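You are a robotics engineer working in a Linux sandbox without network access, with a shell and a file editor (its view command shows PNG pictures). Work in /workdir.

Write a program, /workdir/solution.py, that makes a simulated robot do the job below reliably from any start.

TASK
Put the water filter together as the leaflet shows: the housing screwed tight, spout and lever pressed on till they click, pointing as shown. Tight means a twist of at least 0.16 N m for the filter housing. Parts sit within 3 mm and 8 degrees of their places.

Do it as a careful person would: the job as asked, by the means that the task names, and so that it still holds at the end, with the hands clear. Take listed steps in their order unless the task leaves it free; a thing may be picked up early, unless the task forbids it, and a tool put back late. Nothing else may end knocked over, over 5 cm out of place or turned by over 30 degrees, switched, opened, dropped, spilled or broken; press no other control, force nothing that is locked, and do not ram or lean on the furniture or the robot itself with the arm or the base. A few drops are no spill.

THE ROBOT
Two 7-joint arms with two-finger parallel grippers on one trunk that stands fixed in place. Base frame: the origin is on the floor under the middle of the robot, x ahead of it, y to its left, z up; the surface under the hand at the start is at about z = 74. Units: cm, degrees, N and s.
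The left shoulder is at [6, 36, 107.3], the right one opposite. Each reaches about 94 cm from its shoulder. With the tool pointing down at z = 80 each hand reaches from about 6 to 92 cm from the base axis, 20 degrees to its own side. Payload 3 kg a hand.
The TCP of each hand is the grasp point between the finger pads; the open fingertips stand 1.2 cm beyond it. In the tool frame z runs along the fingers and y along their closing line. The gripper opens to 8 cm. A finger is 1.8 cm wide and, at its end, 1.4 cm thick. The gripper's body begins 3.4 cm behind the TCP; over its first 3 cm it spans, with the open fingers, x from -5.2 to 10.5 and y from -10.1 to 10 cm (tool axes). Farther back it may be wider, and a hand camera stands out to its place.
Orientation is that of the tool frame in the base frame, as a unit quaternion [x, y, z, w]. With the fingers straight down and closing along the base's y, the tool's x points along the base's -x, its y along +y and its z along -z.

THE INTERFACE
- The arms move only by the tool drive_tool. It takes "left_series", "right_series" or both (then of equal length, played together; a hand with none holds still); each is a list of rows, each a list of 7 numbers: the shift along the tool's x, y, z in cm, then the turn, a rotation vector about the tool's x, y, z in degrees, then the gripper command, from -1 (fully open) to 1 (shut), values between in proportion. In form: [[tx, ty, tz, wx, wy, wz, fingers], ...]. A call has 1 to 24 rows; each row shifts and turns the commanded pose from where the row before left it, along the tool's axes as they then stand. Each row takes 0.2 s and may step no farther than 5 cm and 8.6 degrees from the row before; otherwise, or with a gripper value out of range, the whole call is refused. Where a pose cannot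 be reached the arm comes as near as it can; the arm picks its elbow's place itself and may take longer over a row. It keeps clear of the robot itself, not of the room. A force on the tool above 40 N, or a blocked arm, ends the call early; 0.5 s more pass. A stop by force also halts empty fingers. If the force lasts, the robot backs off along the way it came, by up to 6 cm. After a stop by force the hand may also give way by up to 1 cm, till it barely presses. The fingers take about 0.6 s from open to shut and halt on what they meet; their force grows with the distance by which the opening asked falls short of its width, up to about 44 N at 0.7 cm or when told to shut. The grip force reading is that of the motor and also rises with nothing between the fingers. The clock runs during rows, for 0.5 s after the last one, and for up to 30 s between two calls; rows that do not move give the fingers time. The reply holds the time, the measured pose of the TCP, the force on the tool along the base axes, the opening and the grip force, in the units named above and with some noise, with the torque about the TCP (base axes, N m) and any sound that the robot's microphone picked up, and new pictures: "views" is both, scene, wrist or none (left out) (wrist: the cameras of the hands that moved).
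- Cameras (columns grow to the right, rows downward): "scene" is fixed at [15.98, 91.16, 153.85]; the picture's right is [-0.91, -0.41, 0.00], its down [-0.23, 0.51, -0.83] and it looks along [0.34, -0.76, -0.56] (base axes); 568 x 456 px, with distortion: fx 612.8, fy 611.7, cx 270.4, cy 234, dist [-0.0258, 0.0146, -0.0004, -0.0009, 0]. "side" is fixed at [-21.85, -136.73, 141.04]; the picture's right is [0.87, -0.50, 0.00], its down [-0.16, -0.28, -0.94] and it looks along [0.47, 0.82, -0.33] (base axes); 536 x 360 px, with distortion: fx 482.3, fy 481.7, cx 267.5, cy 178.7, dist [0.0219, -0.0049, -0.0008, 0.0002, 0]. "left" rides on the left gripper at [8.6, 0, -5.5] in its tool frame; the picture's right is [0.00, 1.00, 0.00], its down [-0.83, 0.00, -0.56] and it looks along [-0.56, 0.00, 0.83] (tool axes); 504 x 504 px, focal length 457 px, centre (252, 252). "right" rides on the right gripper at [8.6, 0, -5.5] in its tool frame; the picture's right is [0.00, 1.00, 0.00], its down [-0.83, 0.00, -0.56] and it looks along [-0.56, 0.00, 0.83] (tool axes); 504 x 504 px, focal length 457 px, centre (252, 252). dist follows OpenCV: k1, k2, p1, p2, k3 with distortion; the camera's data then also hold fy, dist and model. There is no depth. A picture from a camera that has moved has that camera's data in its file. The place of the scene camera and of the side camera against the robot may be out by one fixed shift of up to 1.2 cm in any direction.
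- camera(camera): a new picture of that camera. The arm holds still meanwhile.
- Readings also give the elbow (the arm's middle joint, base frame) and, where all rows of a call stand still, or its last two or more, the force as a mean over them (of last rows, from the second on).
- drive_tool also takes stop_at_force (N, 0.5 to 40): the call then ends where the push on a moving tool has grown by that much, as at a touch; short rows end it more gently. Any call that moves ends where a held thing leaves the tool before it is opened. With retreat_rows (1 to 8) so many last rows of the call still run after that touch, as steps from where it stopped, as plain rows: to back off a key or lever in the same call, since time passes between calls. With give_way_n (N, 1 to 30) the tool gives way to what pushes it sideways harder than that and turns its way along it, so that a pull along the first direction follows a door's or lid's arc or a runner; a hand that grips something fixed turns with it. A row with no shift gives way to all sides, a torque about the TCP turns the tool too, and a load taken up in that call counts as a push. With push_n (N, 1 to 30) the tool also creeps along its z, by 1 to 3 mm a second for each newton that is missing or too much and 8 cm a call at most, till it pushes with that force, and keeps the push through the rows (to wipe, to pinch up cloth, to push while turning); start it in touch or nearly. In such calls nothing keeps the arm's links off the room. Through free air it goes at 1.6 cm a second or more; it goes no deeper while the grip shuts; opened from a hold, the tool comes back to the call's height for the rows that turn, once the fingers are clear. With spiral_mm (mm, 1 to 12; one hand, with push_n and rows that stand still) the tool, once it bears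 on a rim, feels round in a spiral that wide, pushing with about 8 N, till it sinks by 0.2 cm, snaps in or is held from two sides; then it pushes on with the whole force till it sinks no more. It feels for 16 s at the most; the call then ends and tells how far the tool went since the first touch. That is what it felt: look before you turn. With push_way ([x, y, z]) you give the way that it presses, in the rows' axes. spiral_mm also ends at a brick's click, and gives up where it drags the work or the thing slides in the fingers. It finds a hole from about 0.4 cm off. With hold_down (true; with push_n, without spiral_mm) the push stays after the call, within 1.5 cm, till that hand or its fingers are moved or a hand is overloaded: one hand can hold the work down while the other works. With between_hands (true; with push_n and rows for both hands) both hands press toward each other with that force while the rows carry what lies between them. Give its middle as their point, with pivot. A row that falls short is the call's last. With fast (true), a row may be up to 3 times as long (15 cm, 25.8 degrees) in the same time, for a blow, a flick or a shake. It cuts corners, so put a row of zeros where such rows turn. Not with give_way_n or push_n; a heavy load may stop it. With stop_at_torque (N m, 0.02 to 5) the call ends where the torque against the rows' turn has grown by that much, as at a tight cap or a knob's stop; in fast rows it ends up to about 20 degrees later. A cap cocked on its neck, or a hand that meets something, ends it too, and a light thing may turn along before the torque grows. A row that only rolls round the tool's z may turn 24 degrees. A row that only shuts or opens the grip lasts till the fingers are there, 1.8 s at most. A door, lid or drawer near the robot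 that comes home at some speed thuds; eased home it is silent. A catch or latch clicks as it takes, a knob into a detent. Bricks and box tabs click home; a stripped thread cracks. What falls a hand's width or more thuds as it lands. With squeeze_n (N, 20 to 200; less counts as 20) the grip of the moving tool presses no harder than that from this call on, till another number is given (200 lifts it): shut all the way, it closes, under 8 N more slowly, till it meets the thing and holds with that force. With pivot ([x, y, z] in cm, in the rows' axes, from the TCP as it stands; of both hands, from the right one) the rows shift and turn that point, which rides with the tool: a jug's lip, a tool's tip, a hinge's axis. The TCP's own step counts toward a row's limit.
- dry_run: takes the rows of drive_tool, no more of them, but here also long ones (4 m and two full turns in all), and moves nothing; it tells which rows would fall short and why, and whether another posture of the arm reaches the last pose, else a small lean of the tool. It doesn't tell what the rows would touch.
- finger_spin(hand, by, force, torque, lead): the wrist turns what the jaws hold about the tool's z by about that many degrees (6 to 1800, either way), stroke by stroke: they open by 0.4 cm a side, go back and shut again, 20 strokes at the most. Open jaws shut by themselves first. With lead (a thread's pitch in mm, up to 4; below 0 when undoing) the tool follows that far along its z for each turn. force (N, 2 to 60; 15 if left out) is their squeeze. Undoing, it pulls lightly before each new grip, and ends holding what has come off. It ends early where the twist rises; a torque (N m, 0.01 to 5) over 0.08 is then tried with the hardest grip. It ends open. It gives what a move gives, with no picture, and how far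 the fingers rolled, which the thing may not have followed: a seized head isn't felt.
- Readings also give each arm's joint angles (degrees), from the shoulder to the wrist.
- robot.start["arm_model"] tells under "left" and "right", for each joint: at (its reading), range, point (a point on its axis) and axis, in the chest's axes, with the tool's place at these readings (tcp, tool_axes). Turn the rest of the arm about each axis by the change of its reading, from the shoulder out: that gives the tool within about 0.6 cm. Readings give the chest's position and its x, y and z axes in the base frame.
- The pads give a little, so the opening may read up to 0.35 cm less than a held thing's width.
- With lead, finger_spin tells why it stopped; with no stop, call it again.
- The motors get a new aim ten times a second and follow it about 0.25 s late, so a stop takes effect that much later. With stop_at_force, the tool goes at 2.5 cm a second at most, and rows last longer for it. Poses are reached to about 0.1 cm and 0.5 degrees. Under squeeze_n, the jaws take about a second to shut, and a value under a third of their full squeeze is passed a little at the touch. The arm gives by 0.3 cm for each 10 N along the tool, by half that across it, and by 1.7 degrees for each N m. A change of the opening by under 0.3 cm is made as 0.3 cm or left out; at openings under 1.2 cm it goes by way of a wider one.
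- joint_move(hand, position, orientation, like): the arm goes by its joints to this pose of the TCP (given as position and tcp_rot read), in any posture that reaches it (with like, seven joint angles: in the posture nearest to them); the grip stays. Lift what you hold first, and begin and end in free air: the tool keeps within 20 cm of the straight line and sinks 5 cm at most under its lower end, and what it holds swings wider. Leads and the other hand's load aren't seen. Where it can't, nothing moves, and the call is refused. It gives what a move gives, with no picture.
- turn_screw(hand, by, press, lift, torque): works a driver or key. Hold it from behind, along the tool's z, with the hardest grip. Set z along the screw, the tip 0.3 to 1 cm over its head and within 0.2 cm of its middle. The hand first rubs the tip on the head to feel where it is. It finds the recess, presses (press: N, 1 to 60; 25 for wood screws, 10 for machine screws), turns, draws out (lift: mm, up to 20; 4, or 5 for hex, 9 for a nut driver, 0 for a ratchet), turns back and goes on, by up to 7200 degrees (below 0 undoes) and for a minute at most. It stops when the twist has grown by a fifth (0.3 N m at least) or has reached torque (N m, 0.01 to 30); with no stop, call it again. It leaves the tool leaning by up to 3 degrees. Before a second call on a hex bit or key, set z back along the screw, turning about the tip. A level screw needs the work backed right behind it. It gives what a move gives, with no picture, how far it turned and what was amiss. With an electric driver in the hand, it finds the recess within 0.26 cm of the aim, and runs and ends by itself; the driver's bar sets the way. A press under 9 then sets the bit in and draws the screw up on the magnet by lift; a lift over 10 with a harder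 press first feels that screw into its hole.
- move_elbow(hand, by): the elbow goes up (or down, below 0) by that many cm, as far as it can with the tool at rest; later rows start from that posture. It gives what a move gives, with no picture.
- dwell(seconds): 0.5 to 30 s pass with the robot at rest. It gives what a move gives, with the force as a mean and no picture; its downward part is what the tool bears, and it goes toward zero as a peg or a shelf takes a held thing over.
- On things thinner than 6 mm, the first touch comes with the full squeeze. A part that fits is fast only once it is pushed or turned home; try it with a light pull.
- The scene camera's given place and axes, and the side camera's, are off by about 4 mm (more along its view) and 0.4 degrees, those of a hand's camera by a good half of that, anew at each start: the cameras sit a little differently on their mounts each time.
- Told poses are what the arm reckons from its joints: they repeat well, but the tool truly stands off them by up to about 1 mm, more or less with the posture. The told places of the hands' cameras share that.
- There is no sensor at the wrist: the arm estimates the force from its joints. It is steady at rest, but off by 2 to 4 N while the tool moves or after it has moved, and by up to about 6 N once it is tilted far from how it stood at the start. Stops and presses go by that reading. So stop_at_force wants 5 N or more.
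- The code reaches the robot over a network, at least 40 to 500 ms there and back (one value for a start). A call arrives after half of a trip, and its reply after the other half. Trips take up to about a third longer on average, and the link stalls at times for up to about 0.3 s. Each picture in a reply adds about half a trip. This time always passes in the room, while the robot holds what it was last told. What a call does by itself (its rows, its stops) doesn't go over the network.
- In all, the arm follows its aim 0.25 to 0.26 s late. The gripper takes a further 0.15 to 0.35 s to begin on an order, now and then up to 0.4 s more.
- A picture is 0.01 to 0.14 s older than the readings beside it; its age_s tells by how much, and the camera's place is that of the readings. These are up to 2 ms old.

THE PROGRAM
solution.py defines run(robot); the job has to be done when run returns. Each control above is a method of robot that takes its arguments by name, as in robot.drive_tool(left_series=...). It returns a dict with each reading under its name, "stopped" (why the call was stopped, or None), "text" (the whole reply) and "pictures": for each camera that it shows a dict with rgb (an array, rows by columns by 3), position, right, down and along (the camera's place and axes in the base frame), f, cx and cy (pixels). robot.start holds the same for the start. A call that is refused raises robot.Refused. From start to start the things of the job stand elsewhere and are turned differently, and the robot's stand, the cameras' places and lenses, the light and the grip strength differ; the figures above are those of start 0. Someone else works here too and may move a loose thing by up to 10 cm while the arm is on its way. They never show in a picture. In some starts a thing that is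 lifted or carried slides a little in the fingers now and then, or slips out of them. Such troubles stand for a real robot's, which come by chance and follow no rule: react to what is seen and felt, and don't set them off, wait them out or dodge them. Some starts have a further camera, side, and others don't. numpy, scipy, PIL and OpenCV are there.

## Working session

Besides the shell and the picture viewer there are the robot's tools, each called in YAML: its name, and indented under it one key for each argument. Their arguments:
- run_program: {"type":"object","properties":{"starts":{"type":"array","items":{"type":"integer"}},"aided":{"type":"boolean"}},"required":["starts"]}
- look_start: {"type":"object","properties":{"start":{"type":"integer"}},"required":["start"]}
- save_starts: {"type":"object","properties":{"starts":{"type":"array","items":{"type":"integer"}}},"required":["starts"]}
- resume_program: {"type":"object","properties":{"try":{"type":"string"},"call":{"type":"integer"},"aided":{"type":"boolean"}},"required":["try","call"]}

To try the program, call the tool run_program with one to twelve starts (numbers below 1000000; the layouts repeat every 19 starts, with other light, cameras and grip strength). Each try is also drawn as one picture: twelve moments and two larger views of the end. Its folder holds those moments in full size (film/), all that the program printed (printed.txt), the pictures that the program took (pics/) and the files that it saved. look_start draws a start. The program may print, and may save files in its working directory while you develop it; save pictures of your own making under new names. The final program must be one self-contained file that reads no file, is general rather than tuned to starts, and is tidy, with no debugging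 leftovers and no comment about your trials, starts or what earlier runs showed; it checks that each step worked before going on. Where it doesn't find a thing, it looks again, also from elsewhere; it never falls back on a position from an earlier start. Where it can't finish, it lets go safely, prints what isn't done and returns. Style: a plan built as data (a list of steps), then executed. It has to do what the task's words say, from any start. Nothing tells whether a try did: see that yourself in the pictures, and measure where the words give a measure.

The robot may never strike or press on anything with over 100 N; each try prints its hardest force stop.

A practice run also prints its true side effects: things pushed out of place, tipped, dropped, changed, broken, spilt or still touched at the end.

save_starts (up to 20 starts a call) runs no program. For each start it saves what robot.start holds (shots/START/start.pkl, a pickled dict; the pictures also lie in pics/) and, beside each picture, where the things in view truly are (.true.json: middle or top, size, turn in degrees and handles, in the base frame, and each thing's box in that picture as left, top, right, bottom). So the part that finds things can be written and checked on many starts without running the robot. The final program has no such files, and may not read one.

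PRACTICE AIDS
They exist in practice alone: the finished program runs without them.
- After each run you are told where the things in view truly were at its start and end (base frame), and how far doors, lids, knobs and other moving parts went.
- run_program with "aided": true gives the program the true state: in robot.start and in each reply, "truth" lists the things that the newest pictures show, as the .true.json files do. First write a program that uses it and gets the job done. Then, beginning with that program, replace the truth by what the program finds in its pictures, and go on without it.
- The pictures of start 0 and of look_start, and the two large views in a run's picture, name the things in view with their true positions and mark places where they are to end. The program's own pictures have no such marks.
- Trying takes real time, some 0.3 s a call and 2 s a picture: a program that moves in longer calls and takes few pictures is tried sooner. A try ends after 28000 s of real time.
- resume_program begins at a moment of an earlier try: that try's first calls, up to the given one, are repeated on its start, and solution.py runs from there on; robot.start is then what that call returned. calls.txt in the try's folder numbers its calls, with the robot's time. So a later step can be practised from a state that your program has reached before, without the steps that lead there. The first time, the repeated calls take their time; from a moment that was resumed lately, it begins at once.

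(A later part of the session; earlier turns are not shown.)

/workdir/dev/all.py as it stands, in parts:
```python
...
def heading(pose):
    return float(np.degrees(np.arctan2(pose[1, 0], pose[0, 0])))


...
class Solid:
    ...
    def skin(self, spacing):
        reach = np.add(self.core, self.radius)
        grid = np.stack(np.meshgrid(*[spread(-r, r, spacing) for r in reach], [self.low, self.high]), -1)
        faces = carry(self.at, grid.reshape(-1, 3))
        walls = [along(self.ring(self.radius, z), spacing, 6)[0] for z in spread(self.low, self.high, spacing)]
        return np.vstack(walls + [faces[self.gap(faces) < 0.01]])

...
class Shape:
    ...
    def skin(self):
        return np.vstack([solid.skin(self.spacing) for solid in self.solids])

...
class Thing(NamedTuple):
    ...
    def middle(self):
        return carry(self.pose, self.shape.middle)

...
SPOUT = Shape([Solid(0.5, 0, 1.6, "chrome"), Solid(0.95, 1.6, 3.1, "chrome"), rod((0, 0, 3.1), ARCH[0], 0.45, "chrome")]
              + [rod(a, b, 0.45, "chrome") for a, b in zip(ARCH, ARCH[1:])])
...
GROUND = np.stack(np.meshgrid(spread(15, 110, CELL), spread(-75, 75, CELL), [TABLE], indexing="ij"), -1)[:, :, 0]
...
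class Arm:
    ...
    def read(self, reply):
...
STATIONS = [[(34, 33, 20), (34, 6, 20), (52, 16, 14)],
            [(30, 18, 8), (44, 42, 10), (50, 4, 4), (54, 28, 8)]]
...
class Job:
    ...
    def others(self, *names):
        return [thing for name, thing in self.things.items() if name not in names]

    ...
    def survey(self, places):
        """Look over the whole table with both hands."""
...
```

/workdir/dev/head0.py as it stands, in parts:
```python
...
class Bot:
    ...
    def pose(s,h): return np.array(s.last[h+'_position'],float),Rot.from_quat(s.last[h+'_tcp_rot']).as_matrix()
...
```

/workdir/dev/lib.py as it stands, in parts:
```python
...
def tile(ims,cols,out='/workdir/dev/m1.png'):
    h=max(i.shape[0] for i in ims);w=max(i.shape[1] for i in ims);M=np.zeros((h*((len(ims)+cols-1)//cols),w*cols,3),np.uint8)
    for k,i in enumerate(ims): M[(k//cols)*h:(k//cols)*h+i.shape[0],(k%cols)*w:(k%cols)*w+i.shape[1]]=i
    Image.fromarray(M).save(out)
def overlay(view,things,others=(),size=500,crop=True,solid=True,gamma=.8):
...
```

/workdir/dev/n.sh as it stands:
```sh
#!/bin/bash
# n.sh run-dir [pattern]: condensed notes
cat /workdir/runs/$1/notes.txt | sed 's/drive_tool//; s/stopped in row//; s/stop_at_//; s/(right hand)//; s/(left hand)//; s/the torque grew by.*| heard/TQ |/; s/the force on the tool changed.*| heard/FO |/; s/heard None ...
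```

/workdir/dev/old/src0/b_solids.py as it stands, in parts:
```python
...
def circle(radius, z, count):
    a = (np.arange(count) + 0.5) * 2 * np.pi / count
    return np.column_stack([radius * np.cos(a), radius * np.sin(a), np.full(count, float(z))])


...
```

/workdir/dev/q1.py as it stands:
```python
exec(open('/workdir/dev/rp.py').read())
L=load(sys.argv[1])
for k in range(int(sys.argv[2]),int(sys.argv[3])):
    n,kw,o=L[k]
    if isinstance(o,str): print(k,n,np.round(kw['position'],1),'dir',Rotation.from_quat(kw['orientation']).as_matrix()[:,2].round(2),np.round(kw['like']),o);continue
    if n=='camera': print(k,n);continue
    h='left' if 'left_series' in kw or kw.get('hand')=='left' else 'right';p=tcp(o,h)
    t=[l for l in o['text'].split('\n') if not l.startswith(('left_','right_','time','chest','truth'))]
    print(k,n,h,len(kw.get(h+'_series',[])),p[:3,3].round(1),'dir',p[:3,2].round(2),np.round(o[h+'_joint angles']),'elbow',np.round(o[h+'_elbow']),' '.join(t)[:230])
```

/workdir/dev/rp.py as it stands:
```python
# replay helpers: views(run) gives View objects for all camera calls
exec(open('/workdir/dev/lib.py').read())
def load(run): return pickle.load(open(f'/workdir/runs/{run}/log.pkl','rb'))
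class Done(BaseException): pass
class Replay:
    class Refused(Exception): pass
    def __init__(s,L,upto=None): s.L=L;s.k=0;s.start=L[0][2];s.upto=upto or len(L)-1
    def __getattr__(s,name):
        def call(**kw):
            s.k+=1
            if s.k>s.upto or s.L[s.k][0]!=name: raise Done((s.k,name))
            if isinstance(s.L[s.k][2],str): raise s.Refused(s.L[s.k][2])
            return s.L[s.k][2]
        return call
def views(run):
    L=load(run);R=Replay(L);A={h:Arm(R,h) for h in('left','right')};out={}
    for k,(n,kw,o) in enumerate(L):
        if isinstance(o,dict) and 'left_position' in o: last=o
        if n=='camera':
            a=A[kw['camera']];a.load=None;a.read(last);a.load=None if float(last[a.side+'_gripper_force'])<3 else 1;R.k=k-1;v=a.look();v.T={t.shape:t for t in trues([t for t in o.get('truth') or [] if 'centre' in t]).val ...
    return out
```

```bash
cd /workdir/dev; ./n.sh 052_start147 'sleeve' 200 | head -8; python q1.py 052_start147 52 62 | cut -c1-330; python q1.py 052_start147 74 78 | cut -c1-250; ls /workdir/runs/052_start147/film; cat /workdir/runs/052_start147/calls.txt | sed -n 55,62p | cut -c1-200; cat w4.py
```

```text
 15   24.2   note sleeve [ 87.42 -63.48  76.5 ] h-14.3 l90.0 ERR [ 45.72 -70.38  -1.7 ] Y -107.0 tilt 0 sup 0.71 score 1.63
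 55  103.0 TAKE sleeve right tilt 55 worth 2.7
 58  115.0    *  {} |  3 : the force on the tool passed its limit  |  z 98.71 F [-2.2, 0.8, 2.5] T [-0.1, -0.08, -0.05] w 5.24 j7 -183.8 base [52.4, -8.3] -97.0 sleeve [-13.8 -11.6   4.2] y-10 t0
 58  115.0 TAKE sleeve right tilt 55 worth 1.7
 60  120.6    *  {} |  3 : the force on the tool passed its limit  |  z 98.64 F [-4.3, -1.2, 4.6] T [0.0, -0.04, 0.2] w 5.24 j7 -182.5 base [52.4, -8.3] -97.0 sleeve [-13.8 -11.6   4.2] y-10 t0
 74  144.3   note sleeve [41.87  6.88 78.2 ] h0.1 l0.0 ERR [ 0.17 -0.02  0.  ] Y -107.0 tilt 0 sup 0.71 score 1.22
 74  144.3 TROUBLE in put no hand can bring the sleeve to its seat
 74  144.3 TAKE sleeve right tilt 0 worth 5.2
52 drive_tool right 13 [52.  -4.7 82.4] dir [-0.01 -0.   -1.  ] [ 33.  25.   1. 125.  -1.  30. -19.] elbow [ 23. -25. 132.] right joints allow a turn about the tool's z of: [180.0, -230.0]
53 drive_tool right 1 [52.  -4.7 82.4] dir [-0.01 -0.   -1.  ] [ 33.  25.   1. 125.  -1.  30. -19.] elbow [ 23. -25. 132.] right joints allow a turn about the tool's z of: [180.0, -230.0]
54 drive_tool right 5 [52.  -4.7 89.4] dir [-0.01 -0.   -1.  ] [ 33.  16.   2. 125.  -0.  39. -19.] elbow [ 20. -27. 135.] right joints allow a turn about the tool's z of: [170.0, -230.0]
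55 camera
56 drive_tool right 4 [ 52.   -4.7 102.3] dir [-0.01 -0.   -1.  ] [ 32.   5.   2. 120.  -0.  56. -19.] elbow [ 15. -30. 138.] right joints allow a turn about the tool's z of: [130.0, -190.0]
57 joint_move right 0 [ 84.7 -62.8 102.5] dir [ 0.55 -0.14 -0.82] [ -26.   40.    9.   79.   -5.   26. -183.] elbow [ 31. -46. 126.] 
58 drive_tool right 5 [ 84.8 -62.8  98.7] dir [ 0.56 -0.13 -0.82] [ -26.   43.   10.   80.   -5.   22. -184.] elbow [ 31. -47. 125.] right joints allow a turn about the tool's z of: [340.0, -50.0] stops so far: 1, the hardest at 40 N stopped in row 3 (right hand): the force on the tool passed its limit at 40 N (the readings are 
59 joint_move right 0 [ 84.7 -62.8  98.7] dir [ 0.56 -0.14 -0.82] [ -26.   43.    9.   81.   -6.   22. -183.] elbow [ 31. -47. 125.] stops so far: 1, the hardest at 40 N
60 drive_tool right 4 [ 84.9 -62.9  98.6] dir [ 0.56 -0.16 -0.81] [ -25.   43.    7.   81.   -6.   20. -182.] elbow [ 32. -47. 125.] right joints allow a turn about the tool's z of: [340.0, -50.0] stops so far: 2, the hardest at 46 N stopped in row 3 (right hand): the force on the tool passed its limit at 46 N (the readings are 
61 joint_move right 0 [ 38. -52. 108.] dir [ 0.  0. -1.] [-34. -35.   6. 150.   4.  64. -30.] elbow [ -3. -29. 138.] stops so far: 2, the hardest at 46 N
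74 camera
75 joint_move right 0 [41.9  6.9 98.2] dir [-0. -0. -1.] [ 41.   8.   9. 122.  -2.  50.  36.] elbow [ 15. -27. 137.] stops so far: 2, the hardest at 46 N
76 drive_tool right 3 [41.8  6.9 86.8] dir [ 0. -0. -1.] [ 41.  20.   9. 126.  -6.  35.  39.] elbow [ 19. -23. 134.] right joints allow a turn about the tool's z of: [120.0, -280.0] stops so far: 2, the hardest at 46 N
77 drive_tool right 1 [41.9  6.9 86.7] dir [ 0.    0.01 -1.  ] [ 41.  20.   9. 126.  -5.  34.  39.] elbow [ 19. -23. 134.] right joints allow a turn about the tool's z of: [120.0, -280.0] stops so far: 2, the hardest at 46 N
00_0s.png
01_24s.png
02_61s.png
03_84s.png
04_109s.png
05_141s.png
06_180s.png
07_227s.png
08_292s.png
09_365s.png
10_450s.png
11_546s.png
55 103.3 s camera
56 108.8 s drive_tool
57 113.7 s joint_move
58 115.0 s drive_tool
59 119.4 s joint_move
60 120.6 s drive_tool
61 126.4 s joint_move
62 128.3 s joint_move
import sys,glob,cv2,numpy as np
from PIL import Image
run,a,b=sys.argv[1],int(sys.argv[2]),int(sys.argv[3]);n=int(sys.argv[4]) if len(sys.argv)>4 else 210
fs=sorted(glob.glob(f'/workdir/runs/{run}/pics/*.png'))[a:b];ims=[]
for f in fs:
    im=cv2.resize(np.array(Image.open(f).convert('RGB'))[::-1,::-1],(n,n),interpolation=cv2.INTER_AREA)
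    cv2.putText(im,f.split('/')[-1][:-4],(3,14),0,.5,(255,255,0),1);ims.append(im)
c=1680//n;M=np.zeros((n*((len(ims)+c-1)//c),n*c,3),np.uint8)
for k,i in enumerate(ims): M[k//c*n:k//c*n+n,k%c*n:k%c*n+n]=i
Image.fromarray(M).save('m1.png')
```

```bash
cd /workdir/dev; python w4.py 052_start147 0 6 500; cat src/f_find.py
```

```text
# ---------------------------------------------------------------- finding things

CELL = 0.5
GROUND = np.stack(np.meshgrid(spread(15, 110, CELL), spread(-75, 75, CELL), [TABLE], indexing="ij"), -1)[:, :, 0]
ON_TABLE = np.array([0.4, 0.4, 0.02, 0.1, 0.1, 4.0])
TUMBLED = np.array([0.4, 0.4, 0.15, 2.0, 2.0, 4.0])
TRAYS = {BASE: PAINTS["red"] | PAINTS["blue"], STAND: PAINTS["red"] | PAINTS["blue"] | PAINTS["pale"]}


def blurred(layer, width):
    return cv2.GaussianBlur(layer.astype(np.float32), (0, 0), width / CELL)


def around(point, radius):
    """The cells near a point."""
    return np.linalg.norm((GROUND - point)[..., :2], axis=2) < radius


def right_way_up(lever, view):
    """The lever, turned over if its upper face does not show as it should: only the underside has a hole."""
    hub, upright = LEVER.solids[0], lean(lever.pose) < 90
    face = carry(lever.pose, hub.ring(0.75, hub.high if upright else hub.low))
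    shades = view.sample(view.smooth, view.project(np.array([[face.mean(0), *face]])))[0].sum(1)
    if abs(lever.pose[2, 2]) > 0.9 and upright == (shades[0] < 0.6 * np.median(shades)):
        return Thing(LEVER, lever.pose @ shift(z=hub.high) @ UPSIDE_DOWN)
    return lever


def settled(thing, trays):
    """The thing as it comes to rest on the table and on the trays under it."""
    middle, points = thing.middle, thing.skin
    columns = np.repeat(points[:, None], 40, axis=1)
    columns[..., 2] = TABLE + np.linspace(0, 3.9, 40)
    tops = [np.where(tray.gap(columns) < -0.25, columns[..., 2] + 0.3, TABLE).max(1) for tray in trays]
    lifts = np.max(tops + [np.full(len(points), TABLE)], axis=0) - points[:, 2]
    slopes = np.array(list(itertools.product(np.linspace(-0.4, 0.4, 33), repeat=2)))
    rises = (lifts - slopes @ (points - middle)[:, :2].T).max(1)
    best = np.argmin(rises + 0.05 * np.linalg.norm(slopes, axis=1))
    tip = turn(np.cross([*slopes[best], 0], Z), np.degrees(1))
    return thing.moved(frame(middle + rises[best] * Z) @ tip @ frame(-middle))


class Search:
    """Looks through some views for things, leaving out the pixels that known things account for."""

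    def __init__(self, views, known):
        self.views, self.known = views, []
        self.codes = [np.where(view.silhouette(view.in_front), 0, view.paints | PAINTS["any"]) for view in views]
        self.account_for(*known)

    def account_for(self, *things):
        """Leave out the pixels of the things, except for paints that must be of something that lies on them."""
        self.known += things
        for (view, codes), thing in itertools.product(zip(self.views, self.codes), things):
            codes[view.silhouette([thing])] &= TRAYS.get(thing.shape, 0)

    def from_above(self, paint, height):
        """For each cell, at a height over the table: in how many views it has the paint, and how many show it."""
        counts = 0
        for view, codes in zip(self.views, self.codes):
            layers = np.float32(np.dstack([codes & PAINTS[paint], codes & (PAINTS[paint] | PAINTS["any"])]) > 0)
            counts = counts + view.sample(layers, view.project(GROUND + height * Z), cv2.BORDER_CONSTANT)
        return counts[..., 0], counts[..., 1]

    def likeness(self, thing, offsets=np.zeros((1, 3))):
        """At each offset: the share of the silhouette with the right paint, less the share of its halo with it."""
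        breadth = np.prod(np.sort(np.ptp(thing.shape.hull, axis=0))[:2])
        grain, tally = np.clip(breadth / 80, 0.2, 0.5), np.zeros((4, len(offsets)))
        halo = int(round(0.7 / grain))
        for view, codes in zip(self.views, self.codes):
            corners, step = view.project(thing.hull), grain * view.scale(thing.middle)
            if not view.shows(corners, -10).any() or np.ptp(corners) > 1500:
                continue
            low = corners.min(0) - (halo + 1) * step
            wanted = np.zeros(np.ceil(np.ptp(corners, axis=0)[::-1] / step).astype(int) + 2 * halo + 3, np.uint16)
            holes = np.zeros_like(wanted)
            for solid in thing.shape.solids:
                cover = filled(holes, (view.project(carry(thing.pose, solid.hull)) - low) / step)
                wanted |= cover * PAINTS[solid.paint]
                if solid.bore and solid.paint == "pale":
                    holes |= filled(holes, (view.project(carry(thing.pose, solid.mouth)) - low) / step)
            around = (cv2.dilate(wanted, np.ones((2 * halo + 1,) * 2)) > 0) & (wanted == 0)
            shifts = view.project(thing.middle + offsets) - view.project(thing.middle)
            for row, cells in ((0, (wanted > 0) & (holes == 0)), (2, around)):
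                pixels = low + np.argwhere(cells)[:, ::-1] * step + shifts[:, None]
                seen = cv2.remap(codes, pixels.astype(np.float32), None, cv2.INTER_NEAREST)
                paint = np.bitwise_or.reduce(wanted, axis=None) if row else wanted[cells]
                counts = np.count_nonzero([seen & paint, seen & (paint | PAINTS["any"])], axis=2)
                tally[row:row + 2] += counts * grain ** 2
        return tally[0] / np.maximum(tally[1], 0.3 * breadth) - 0.7 * tally[2] / (tally[3] + 0.3)

    def spots(self, kind, rest, area):
        """The few places in the area, and well inside a picture, with a patch of the kind's paint and size."""
        area = area & np.any([view.shows(view.project(GROUND), 15) for view in self.views], axis=0)
        hull = carry(rest, kind.shape.hull)
        width = np.sqrt(np.prod(np.ptp(hull[:, :2], axis=0))) / 2
        painted, shown = self.from_above(kind.paint, hull[:, 2].max() * 0.55)
        share = [blurred(painted, w) / (blurred(shown, w) + 0.1) for w in (0.7 * width, 1.7 * width)]
        patch = share[0] - share[1]
        peaks = np.argwhere((patch == cv2.dilate(patch, np.ones((7, 7)))) & (patch > 0.08) & (shown > 0.9) & area)
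        return [GROUND[i, j] for i, j in peaks[np.argsort(-patch[tuple(peaks.T)])][:8]]

    def patches(self, kind, rest, area):
        """For each spot and yaw, the best likeness near the spot and the thing that has it."""
        reach = 1.0 + np.ptp(carry(rest, kind.shape.hull)[:, :2], axis=0).max() / 5
        offsets = np.array(list(itertools.product(*[np.linspace(-reach, reach, 11)] * 2, [0])))
        yaws = [0] if kind.round and abs(rest[2, 2]) > 0.99 else range(0, 360, 15)
        for spot, yaw in itertools.product(self.spots(kind, rest, area), yaws):
            thing = Thing(kind.shape, frame(spot) @ turn(Z, yaw) @ rest)
            scores = self.likeness(thing, offsets)
            yield scores.max(), thing.moved(frame(offsets[scores.argmax()]))

    def streaks(self, kind, rest, area):
        """For each yaw, how well the outline of a thin thing lies on a streak of its paint at best, and the thing."""
        layers = [painted / (shown + 0.1) for painted, shown in (self.from_above(kind.paint, z) for z in (0.6, 1.8))]
        for share, yaw in itertools.product(layers, range(0, 360, 8)):
            thing, outline = Thing(kind.shape, turn(Z, yaw) @ rest), np.zeros((41, 41), np.uint8)
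            outline[tuple(np.rint(thing.skin[:, :2] / CELL + 20).astype(int).T)] = 1
            halo = cv2.dilate(outline, np.ones((5, 5))) - outline
            match = cv2.filter2D(share, -1, outline / outline.sum() - halo / halo.sum()) * area
            yield 1.6 * match.max(), thing.moved(frame(GROUND[np.unravel_index(match.argmax(), match.shape)]))

    def judge(self, thing, doubt=ON_TABLE, hinge=None):
        """Fit the thing to the edges. Gives a score, which is about 1.5 for a true find, and the thing."""
        thing, support = fit(thing, self.views, self.known, doubt, hinge)
        return self.likeness(thing)[0] + support, thing

    def judge_at_rest(self, thing):
        """Judge a thing that lies on the table, or wholly or partly on a tray."""
        trays = [other for other in self.known if other.shape in TRAYS]
        score, thing = self.judge(thing)
        if any(tray.gap(thing.skin).min() < -0.3 for tray in trays):
            for _ in range(2):
                score, thing = self.judge(settled(thing, trays), TUMBLED)
        return score, thing

    def judge_turn(self, thing, yaws=range(-8, 9, 4)):
        """Judge a thing whose place is known well after each of some turns about the vertical, and take the best."""
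        hinge = frame(thing.pose[:3, 3])
        turned = [thing.moved(hinge @ turn(Z, yaw) @ inverse(hinge)) for yaw in yaws]
        return max([self.judge(guess, np.array([0.05, 0.05, 0.02, 0.2, 0.2, 1.5])) for guess in turned], key=first)

    def find(self, kind, area):
        """The score and the place of the likeliest thing of this kind in the area."""
        judged = [(0.0, None)]
        for number, rest in enumerate(resting(kind.shape, *kind.tips)):
            guesses = (self.streaks if kind.thin else self.patches)(kind, rest, area)
            for likeness, guess in sorted(guesses, key=first)[::-1][:4]:
                if likeness > max(0.3, max(judged, key=first)[0] - 1.0):
                    score, thing = self.judge_at_rest(guess)
                    judged.append((score - 0.08 * (number > 0), thing))
        return max(judged, key=first)

    def table_top(self):
        """The cells within the edges of the table."""
        wood, shown = self.from_above("table", 0)
        sure = cv2.morphologyEx((wood > 0.75 * shown + 0.1).astype(np.uint8), cv2.MORPH_OPEN, np.ones((5, 5)))
        _, labels, stats, _ = cv2.connectedComponentsWithStats(sure)
        wood = np.isin(labels, 1 + np.flatnonzero(stats[1:, cv2.CC_STAT_AREA] * CELL ** 2 > 200))
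        return np.outer(wood.any(1), wood.any(0))

    def clutter(self, top):
        """Points of what else may stand on the table: where no view sees through to the wood."""
        points = []
        for height in (1.5, 3.5, 5.0):
            wood, shown = self.from_above("table", height)
            hidden = (wood < 0.3) & (shown > 0.7) & top
            taken = cv2.morphologyEx(hidden.astype(np.uint8), cv2.MORPH_OPEN, np.ones((4, 4)))
            points.append(GROUND[::3, ::3][taken[::3, ::3] > 0] + height * Z)
        return np.vstack(points)

    def leaflets(self, top):
        """The leaflets: paper that rises behind a long straight foot. The table's far edge counts less as one."""
        (table, shown), (paper, _) = self.from_above("table", 0), self.from_above("pale", 0)
        table, paper = [(layer / (shown + 1e-3)).astype(np.float32) for layer in (table, paper)]
        foot = np.roll(table * top, 2, 0) * np.roll(paper, -2, 0) * np.roll(paper, -6, 0)
        foot *= np.where(np.roll(top, -10, 0), 1.0, 0.4)
        foot -= 0.5 * np.roll(table, -2, 0) + 0.5 * np.roll(table, -6, 0)
        yaws, steps, lengths = range(-14, 15), spread(-21, 21, CELL), []
        for yaw in yaws:
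            line = np.zeros((len(steps),) * 2, np.float32)
            cells = carry(turn(Z, yaw), np.outer(steps, Y))[:, :2] / CELL + len(steps) // 2
            np.add.at(line, tuple(np.rint(cells).astype(int).T), CELL)
            lengths.append(cv2.filter2D(foot, -1, line, borderType=cv2.BORDER_CONSTANT) - 0.03 * abs(yaw))
        lengths, found = np.array(lengths), []
        while lengths.max() > 7:
            k, i, j = np.unravel_index(lengths.argmax(), lengths.shape)
            found.append(Thing(LEAFLET, frame(GROUND[i, j]) @ turn(Z, yaws[k])))
            lengths[:, :, max(j - len(steps), 0):j + len(steps)] = 0
        return found
```

View /workdir/dev/m1.png

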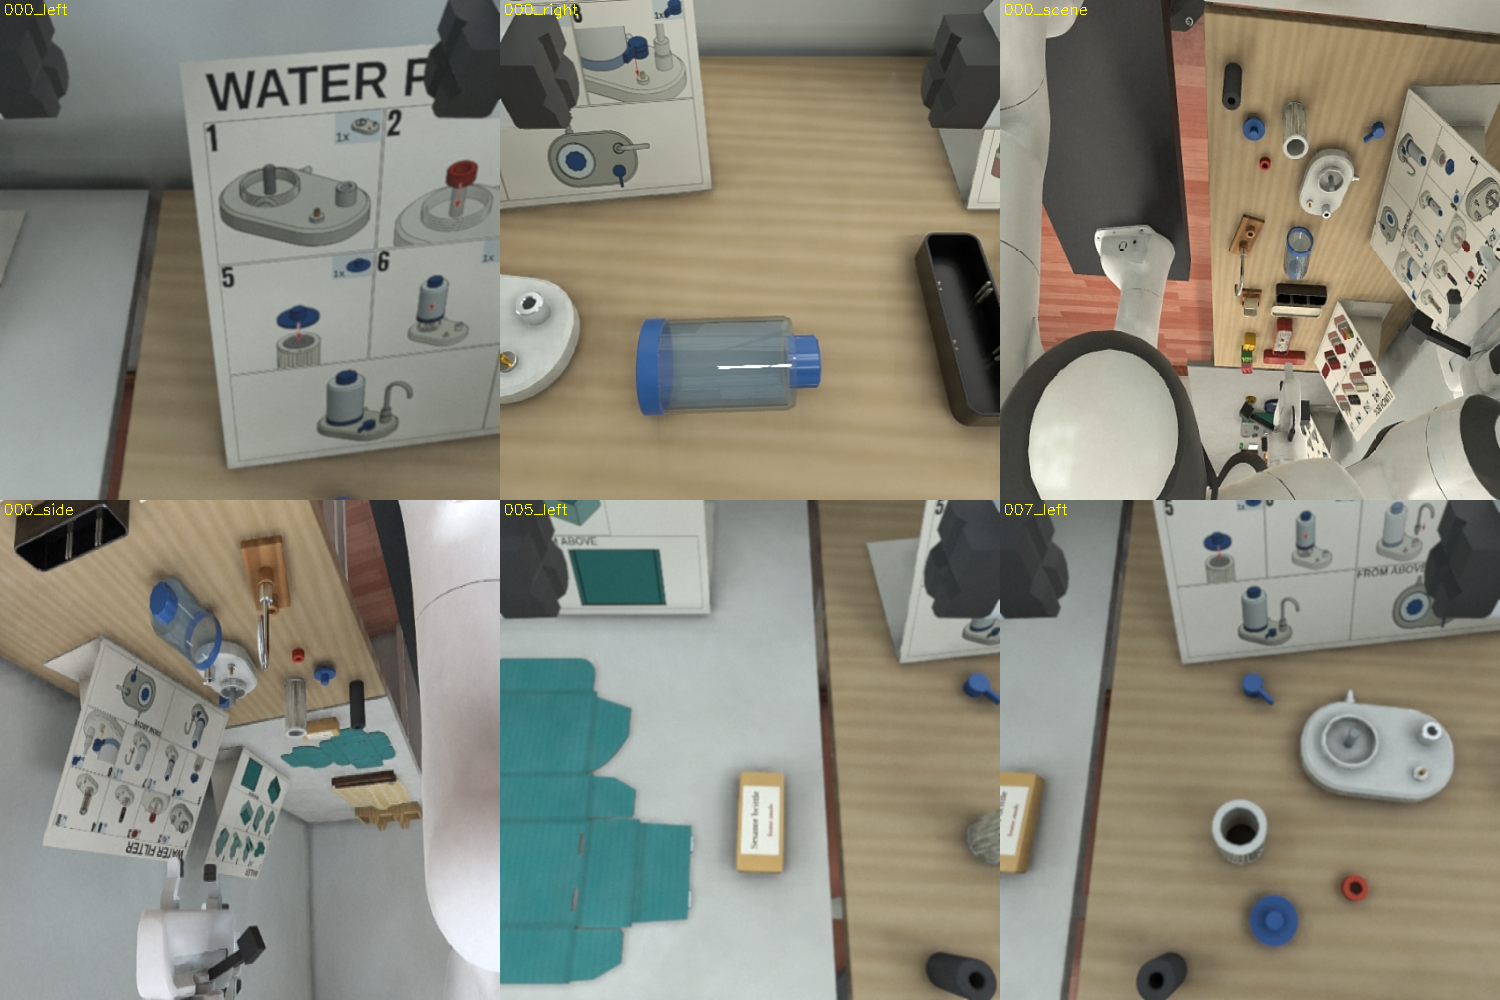

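```bash
cd /workdir/dev; cat > z2.py <<'E'
exec(open('/workdir/dev/rp.py').read())
r=sys.argv[1]
L=load(r);R=Replay(L);J=Job(R)
V=[];vf=Job.views_from
def f(j,*a):
    v=vf(j,*a);V.extend(v);return v
Job.views_from=f
try: J.survey(STATIONS[0])
except Done as e: print('done',e)
print([(l.pose[:3,3].round(1),round(heading(l.pose))) for l in J.leaflets]);print({n:t.middle.round(1) for n,t in J.things.items()})
ims=[overlay(v,J.others()+J.leaflets,crop=False,solid=False) for v in V[3:]]
im=np.zeros(GROUND.shape[:2]+(3,),np.uint8);im[J.top]=(90,70,40)
im=cv2.resize(im,None,fx=2,fy=2,interpolation=cv2.INTER_NEAREST)
px=lambda p:(int((p[1]+75)*4),int((p[0]-15)*4))
for t in J.others()+J.leaflets:
    for p in t.skin[::3]: cv2.circle(im,px(p),1,(0,200,0),-1)
for p in J.clutter: cv2.circle(im,px(p),2,{1.5:(255,0,0),3.5:(255,160,0),5.0:(255,255,255)}[round(p[2]-74,1)],-1)
tile(ims+[cv2.resize(im[::-1,::-1],(500,317))],2)
E
python z2.py 052_start147; cat src/d_parts.py; cat y3.py
```

```text
[(array([66. , -6.5, 74. ]), 8)]
{'base': array([51.8, -8.3, 75.5]), 'housing': array([ 48.2, -29.4,  77.4]), 'stand': array([ 33.8, -28.4,  74.8]), 'sleeve': array([ 87.4, -63.5,  76.4]), 'cartridge': array([29.1, 13.8, 77.6]), 'stopper': array([33.9,  3.5, 75.4]), 'lever': array([60. ,  5.4, 74.9]), 'seal': array([37. , -4.9, 74.6]), 'spout': array([ 32.8, -31.5,  81.4])}


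# ---------------------------------------------------------------- the parts, each standing as it does in the filter

TABLE = 74.0
POST, SOCKET, STEM = shift(-3.3, 0), shift(5.2, 1.8), shift(4.5, -2.6)
ARCH = [(2.7 - 2.7 * np.cos(a), 0, 8.6 + 2.7 * np.sin(a)) for a in np.radians(np.arange(0, 181, 15))] + [(5.4, 0, 7.3)]


def rubber_seal(width):
    """The seal, squeezed to a width along its y."""
    return Shape([Solid(1.3, 0, 1.2, "red", bore=0.63, lead_in=0.11, bevel=(0.11, 0.11),
                        at=np.diag([1, width / 2.6, 1, 1]))])


BASE = Shape([
    box((-8.4, -5.3, 0), (8.4, 5.3, 2.6), "pale", corner=4.9, bevel=(0.2, 0.4)),
    Solid(3.1, 2.6, 3.8, "pale", bore=2.75, bevel=(0, 0.13), at=POST),
    Solid(0.6, 2.6, 5.8, "pale", bevel=(0, 0.14), at=POST),
    Solid(1.11, 2.6, 4.6, "pale", bore=0.52, lead_in=0.1, bevel=(0, 0.1), at=SOCKET),
    Solid(0.8, 2.6, 3.1, "pale", bevel=(0, 0.06), at=STEM),
    Solid(0.3, 3.1, 3.97, "pale", bevel=(0, 0.05), at=STEM),
    rod((-3.3, 5.3, 1.2), (-3.3, 7.1, 1.2), 0.3, "pale")])
SEAL = rubber_seal(2.6)
CARTRIDGE = Shape([Solid(1.7, 0, 7.3, "dark", bore=0.64, lead_in=0.13, bevel=(0.13, 0.13))])
SLEEVE = Shape([Solid(2.51, 0, 8.4, "pale", bore=1.75, lead_in=0.08, bevel=(0.09, 0.09))])
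STOPPER = Shape([Solid(0.55, 0, 1.0, "blue"), Solid(2.4, 1.0, 1.35, "blue"),
                 Solid(0.9, 1.35, 2.6, "blue", bevel=(0, 0.1))])
HOUSING = Shape([Solid(3.6, 0, 1.4, "blue", bore=3.19, bevel=(0.08, 0.08)), Solid(3.51, 1.4, 10.6, "glass", bore=3.2),
                 Solid(3.28, 10.6, 11.1, "glass"), Solid(1.92, 11.1, 12.93, "blue")])
SPOUT = Shape([Solid(0.5, 0, 1.6, "chrome"), Solid(0.95, 1.6, 3.1, "chrome"), rod((0, 0, 3.1), ARCH[0], 0.45, "chrome")]
              + [rod(a, b, 0.45, "chrome") for a, b in zip(ARCH, ARCH[1:])])
LEVER = Shape([Solid(1.25, 0, 1.8, "blue", bevel=(0.07, 0.08)),
               box((-0.3, 0.7, 1.0), (0.3, 1.7, 3.35), "blue", corner=0.13, at=turn(X, 90), rims=False)])
STAND = Shape([box((-7, -3, 0), (7, 3, 1.1), "wood")]
              + [Solid(1.3, 1.1, 2.7, "wood", bore=0.6, at=shift(x)) for x in (2.0, -4.3)])
LEAFLET = Shape([box((0, -22, 0), (10, 22, 30.5), "pale", at=turn(Y, 30))], spacing=1.5)

IN_STAND = shift(2.0, 0, 1.37) @ turn(Y, 3)
IN_SOCKET = SOCKET @ shift(z=3.1)


def resting(shape, *turns):
    """The poses in which a shape lies on the table after each of the turns, its middle over the origin."""
    return [shift(*-carry(pose, shape.middle)[:2], -carry(pose, shape.hull)[:, 2].min()) @ pose for pose in turns]


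class Kind(NamedTuple):
    """What a thing looks like and how it can lie. Round things are the same after any turn about their z."""
    name: str
    shape: Shape
    paint: str
    tips: list
    round: bool = False
    thin: bool = False


UPRIGHT, LYING, UPSIDE_DOWN = np.eye(4), turn(Y, 90), turn(Y, 180)
DROOP = 17.0
KINDS = {kind.name: kind for kind in [
    Kind("base", BASE, "pale", [UPRIGHT]),
    Kind("housing", HOUSING, "glass", [LYING, UPRIGHT], True),
    Kind("stand", STAND, "wood", [UPRIGHT]),
    Kind("sleeve", SLEEVE, "pale", [UPRIGHT, LYING], True),
    Kind("cartridge", CARTRIDGE, "dark", [UPRIGHT, LYING], True),
    Kind("stopper", STOPPER, "blue", [UPRIGHT, turn(Y, 27), UPSIDE_DOWN, turn(Y, 141)], True),
    Kind("lever", LEVER, "blue", [UPRIGHT, UPSIDE_DOWN] + [turn(X, DROOP) @ turn(Y, side) for side in (90, -90)]),
    Kind("seal", SEAL, "red", [UPRIGHT, LYING], True),
    Kind("spout", SPOUT, "pale", [turn(X, 93.4), turn(X, -93.4)], thin=True),
]}
exec(open('/workdir/dev/rp.py').read())
k0,n=int(sys.argv[1]),int(sys.argv[2])
runs=[os.path.basename(os.path.dirname(f)) for f in sorted(glob.glob('/workdir/runs/0[3-9]*/log.pkl'))];seen={}
for r in runs: seen[r.split('_')[1]]=r
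runs=sys.argv[3:] or sorted(seen.values())
for r in runs[k0::n]:
    L=load(r);R=Replay(L);J=Job(R);t0=time.time()
    try: J.survey(STATIONS[0])
    except Done as e: print(r,'done',e);continue
    T={}
    for _,_,o in L[:R.k+1]:
        if isinstance(o,dict): T.update({(t['name'],round(t['centre'][1]/20) if t['name']=='leaflet' else 0):t for t in o.get('truth') or [] if 'centre' in t})
    tt={t.shape:t for t in trues(list(T.values())).values()}
    bad=[(n,J.things[n].middle.round(0).tolist() if n in J.things else None) for n,k in KINDS.items() if n not in J.things or (k.shape in tt and np.linalg.norm(carry(J.things[n].pose,CEN[next(a for a,b in NAMES.items() if b is k.shape)])-carry(tt[k.shape].pose,CEN[next(a for a,b in NAMES.items() if b is k.shape)]))>1)]
    print(r,'L',[(*carry(l.pose,(9.6,0,0))[:2].round().astype(int).tolist(),round(heading(l.pose))) for l in J.leaflets],'T',[(round(t['centre'][0]),round(t['centre'][1])) for k,t in T.items() if k[0]=='leaflet'],len(J.clutter),'BAD' if bad else '',bad or '',flush=True)
```

View /workdir/dev/m1.png

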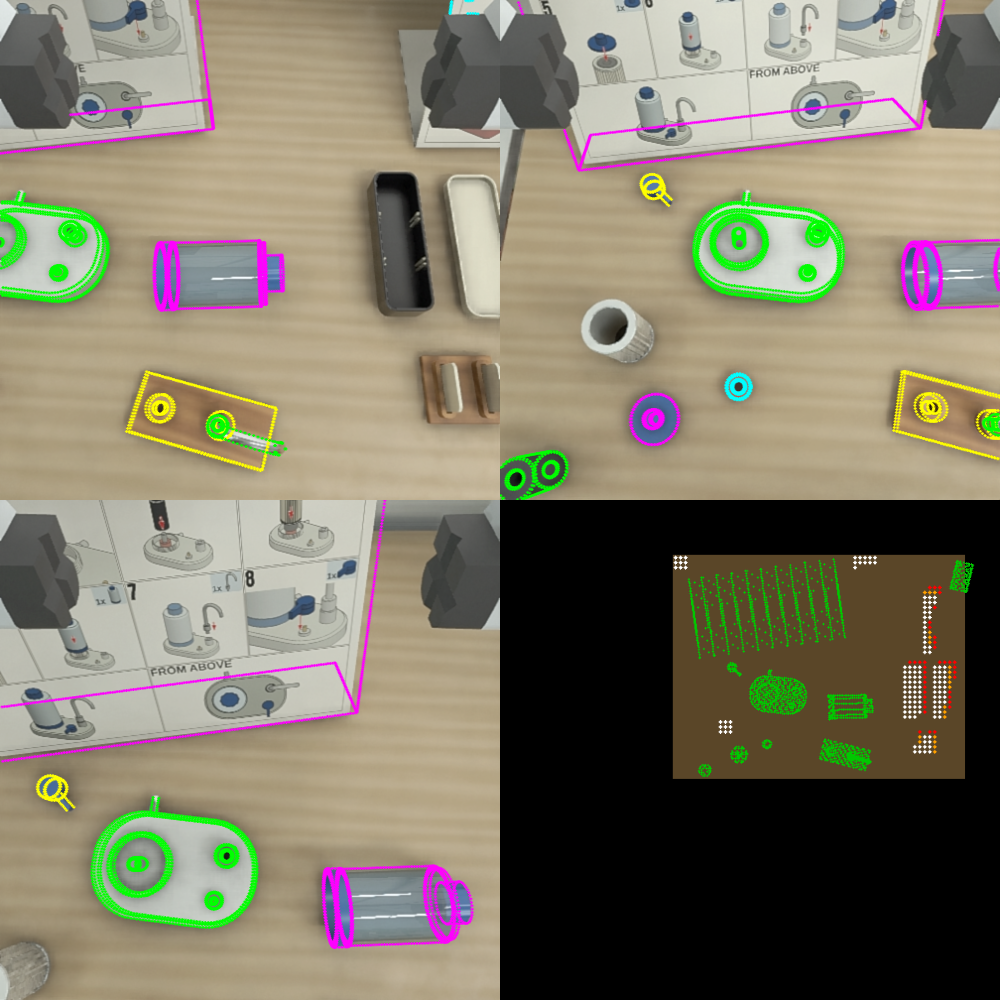

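```bash
cd /workdir/dev; cat src/e_vision.py; cat > z3.py <<'E'
exec(open('/workdir/dev/rp.py').read())
ims=[]
for a in sys.argv[1:]:
    r,ks=a.split(':');V=views(r)
    for k in map(int,ks.split(',')):
        v=V[k];ims.append(overlay(v,[v.T[SPOUT]],crop=False,solid=False)[:,:]);ims.append(np.ascontiguousarray(cv2.resize(v.rgb,(500,500))[::-1,::-1]))
tile(ims,4)
E
python z3.py 052_start153:176,181 052_start145:193,200; grep -n camera /workdir/runs/052_start145/calls.txt | tail -12
```

```text
# ---------------------------------------------------------------- pictures

PAINTS = {name: np.uint16(1 << bit) for bit, name in enumerate(
    ["any", "table", "chrome", "red", "wood", "blue", "glass", "pale", "dark"])}


def filled(like, pixels):
    """A mask as large as `like`, with the convex hull of the pixels set."""
    corners = cv2.convexHull(np.rint(np.clip(pixels, -2000, 2000) * 16).astype(np.int32))
    return cv2.fillConvexPoly(np.zeros(like.shape[:2], np.uint8), corners, 1, shift=4)


class View:
    """A picture of a hand camera, with the pose that it was taken from and what of the robot is in the way."""

    def __init__(self, picture, pose, in_front):
        self.rgb, self.focal = picture["rgb"], picture["f"]
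        self.centre = np.array([picture["cx"], picture["cy"]]) - 0.5
        self.size = np.array(self.rgb.shape[1::-1])
        self.pose, self.eye, self.in_front = pose, pose[:3, 3], in_front
        self.smooth = cv2.GaussianBlur(self.rgb.astype(np.float32), (0, 0), 0.8)

    def project(self, points):
        p = (points - self.eye) @ self.pose[:3, :3]
        return p[..., :2] / np.maximum(p[..., 2:], 0.1) * self.focal + self.centre

    def faces(self, points):
        return bool(((points - self.eye) @ self.pose[:3, 2]).max() > 1)

    def shows(self, pixels, margin=0):
        return ((pixels >= margin) & (pixels <= self.size - 1 - margin)).all(-1)

    def scale(self, point):
        """Pixels to the centimetre at a point."""
        return self.focal / max((point - self.eye) @ self.pose[:3, 2], 5.0)

    def sample(self, layer, pixels, border=cv2.BORDER_REPLICATE):
        return cv2.remap(layer, pixels.astype(np.float32), None, cv2.INTER_LINEAR, borderMode=border)

    def silhouette(self, things):
        """Which pixels the things cover."""
        cover = np.zeros(self.rgb.shape[:2], np.uint8)
        for thing in things:
            for solid in thing.shape.solids:
                corners = carry(thing.pose, solid.hull)
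                cover |= filled(cover, self.project(corners)) * self.faces(corners)
        return cover > 0

    def paints(self):
        """For each pixel the paints that it may have, as bits. Colours are taken against the wood of the table."""
        tone = np.log(self.smooth + 4)
        red, blue = tone[..., 0] - tone[..., 1], tone[..., 2] - tone[..., 1]
        wood = (red > 0) & (red < 0.3) & (blue > -0.7) & (blue < -0.12) & (red < -0.9 * blue)
        tone -= np.median(tone[wood], axis=0) if wood.mean() > 0.03 else np.log([150, 130, 100])
        red, cold, light = tone[..., 0] - tone[..., 1], tone[..., 2] - tone[..., 0], tone[..., 1]
        table = (np.abs(cold) < 0.11) & (np.abs(red) < 0.09) & (light > -0.9)
        masks = {"table": table, "chrome": ~table | (np.abs(light) > 0.4),
                 "red": (red > 0.4) & (cold < -0.25) & (cold > -1.25 * red),
                 "wood": (cold < -0.15) & (red > 0.08) & (red < 0.4), "blue": cold > 0.7,
                 "glass": (cold > 0.33) & (light > -0.9), "pale": (cold > 0.11) & (cold < 0.52) & (light > -0.7),
                 "dark": (light < -0.55) & (cold > 0.05) & (cold < 0.7)}
        return sum(mask * PAINTS[name] for name, mask in masks.items())

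    def edge_strength(self, pixels, across, reach):
        """How strong an edge runs across each given way, at half pixels from -reach to reach. From 0 to 1."""
        steps = np.arange(-reach - 1, reach + 1.1, 0.5)[:, None]
        sideways = across[:, None, ::-1] * (1, -1)
        line = pixels[:, None] + steps * across[:, None]
        colours = np.mean([self.sample(self.smooth, line + k * sideways) for k in (-1.5, 0.0, 1.5)], axis=0)
        change = np.linalg.norm(colours[:, 4:] - colours[:, :-4], axis=2) / (colours[:, 2:-2].mean(2) + 40)
        return change ** 2 / (change ** 2 + 0.07 ** 2) * 0.8 + 0.2 * change / (change + 0.5)


# ---------------------------------------------------------------- fitting a shape to the edges in pictures

class Outline:
    """The visible edges of a thing in some views, and how they would move with it about the frame `hinge`."""

    def __init__(self, thing, views, others, hinge, reach):
        self.reach = reach
        rates, strengths = [np.zeros((0, 6))], [np.zeros((0, 4 * reach + 1))]
        for view in views:
            points, ways = thing.shape.edges(carry(inverse(thing.pose), view.eye))
            points, ways = carry(thing.pose, points), ways @ thing.pose[:3, :3].T
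            seen = view.shows(view.project(points), 3)
            for blocker in others + view.in_front:
                seen[seen] = ~blocker.hides(points[seen], view.eye)
            if not seen.any():
                continue
            points, ways = points[seen], ways[seen]
            pixels = view.project(points)
            across = unit(view.project(points + 0.01 * ways) - pixels)[:, ::-1] * (1, -1)
            axes = hinge[:3, :3].T
            flows = list(axes) + [np.radians(np.cross(axis, points - hinge[:3, 3])) for axis in axes]
            rates.append(np.column_stack([((view.project(points + 0.01 * flow) - pixels) * across).sum(1) / 0.01
                                          for flow in flows]))
            strengths.append(view.edge_strength(pixels, across, reach))
        self.rates, strength = np.vstack(rates), np.vstack(strengths)
        self.count = len(self.rates)
        before, here, after = strength[:, :-2], strength[:, 1:-1], strength[:, 2:]
        self.peaks = np.where((here > before) & (here >= after), here, 0.0)
        self.places = (np.arange(1 - 2 * reach, 2 * reach)
                       + np.clip((before - after) / np.minimum(2 * (before + after - 2 * here), -1e-9), -1, 1)) / 2

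    def search(self, doubt):
        """The change, out of a grid over the three most doubtful ways, that lays most edges on edges."""
        sway = doubt * np.sqrt(np.mean(self.rates ** 2, axis=0))
        ways = [k for k in np.argsort(-sway)[:3] if sway[k] > 0.7]
        counts = [int(np.clip(2 * sway[k], 2, 9)) for k in ways]
        changes = np.zeros((int(np.prod([2 * n + 1 for n in counts])), 6))
        changes[:, ways] = list(itertools.product(*[np.linspace(-2.5, 2.5, 2 * n + 1) for n in counts]))
        blur = max([1.0] + [1.5 * sway[k] / n for k, n in zip(ways, counts)])
        bell = np.exp(-0.5 * (np.arange(-int(5 * blur), int(5 * blur) + 1) / (2 * blur)) ** 2)
        worth = np.max([w * np.roll(self.peaks, k - len(bell) // 2, 1) for k, w in enumerate(bell)], axis=0)
        some = np.arange(0, self.count, self.count // 400 + 1)
        bins = np.rint(2 * (changes * doubt) @ self.rates[some].T).astype(int) + 2 * self.reach - 1
        score = worth[some, np.clip(bins, 0, worth.shape[1] - 1)].mean(1) - 0.004 * (changes ** 2).sum(1)
        return changes[score.argmax()] * doubt

    def nearest(self, change, slack):
        """For each point after the change: the pixels to its likeliest edge, and how much that counts."""
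        misses = self.places - (self.rates @ change)[:, None]
        worth = self.peaks / (1 + (misses / slack) ** 2)
        pick = np.arange(self.count), worth.argmax(1)
        return misses[pick], worth[pick] / (1 + (misses[pick] / slack) ** 2)

    def settle(self, doubt, so_far, slack):
        """The change that weighs the edges against the pose first believed, which lies `so_far` behind."""
        change, belief = np.zeros(6), np.diag(doubt ** -2.0)
        for wide in (2.0, 1.5, 1.0, 1.0):
            misses, weights = self.nearest(change, wide * slack)
            weighted = self.rates.T * weights * min(1.0, 60 / self.count)
            change += np.linalg.solve(weighted @ self.rates + belief, weighted @ misses - belief @ (so_far + change))
        return change


def fit(thing, views, others, doubt, hinge=None, solid=True):
    """Lay the thing on the pictures' edges. Gives it, and the share of its visible edges that the pictures bear out.

    `doubt` is how far it may be off, along (cm) and about (degrees) the axes of `hinge`.
    """
    hinge = frame(thing.middle) if hinge is None else hinge
    doubt, total = np.maximum(doubt, 1e-4), np.zeros(6)
    slack = 1.0 if len(views) == 1 else 1.8
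    size = np.linalg.norm(thing.hull - hinge[:3, 3], axis=1).max()
    sway = max(doubt[:3].max(), np.radians(doubt[3:].max()) * size) * max(view.scale(thing.middle) for view in views)
    now = thing
    for search in (1.0, 0.25, 0.0, 0.0):
        outline = Outline(now, views, others + [now] * solid, hinge, int(min(3 * search * sway, 90)) + 6)
        if outline.count < 12:
            return thing, 0.0
        total += outline.search(search * doubt) if search else outline.settle(doubt, total, slack)
        now = thing.moved(hinge @ frame(total[:3]) @ turn(total[3:], 1) @ inverse(hinge))
    return now, float(outline.nearest(np.zeros(6), 2 * slack)[1].mean())
176:176 328.5 s camera
181:181 336.9 s camera
183:183 343.4 s camera
186:186 347.7 s camera
191:191 355.2 s camera
200:200 369.9 s camera
206:206 382.1 s camera
211:211 391.5 s camera
214:214 403.7 s camera
217:217 407.4 s camera
223:223 415.9 s camera
231:231 429.8 s cameraTraceback (most recent call last):
  File "/workdir/dev/z3.py", line 6, in <module>
    v=V[k];ims.append(overlay(v,[v.T[SPOUT]],crop=False,solid=False)[:,:]);ims.append(np.ascontiguousarray(cv2.resize(v.rgb,(500,500))[::-1,::-1]))
      ~^^^
KeyError: 193
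```

View /workdir/dev/m1.png

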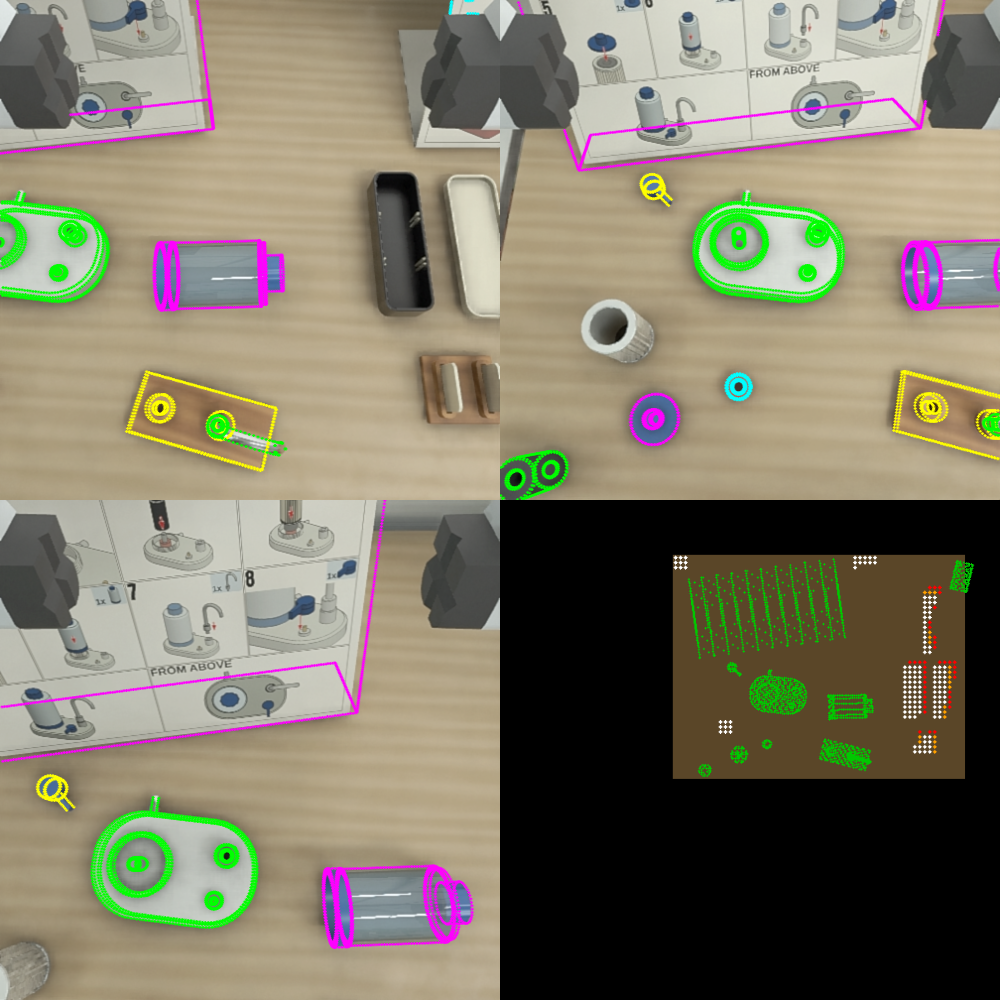

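```bash
cd /workdir/dev; python z3.py 052_start153:176,181 052_start145:191,200
```

```text
(no output)
```

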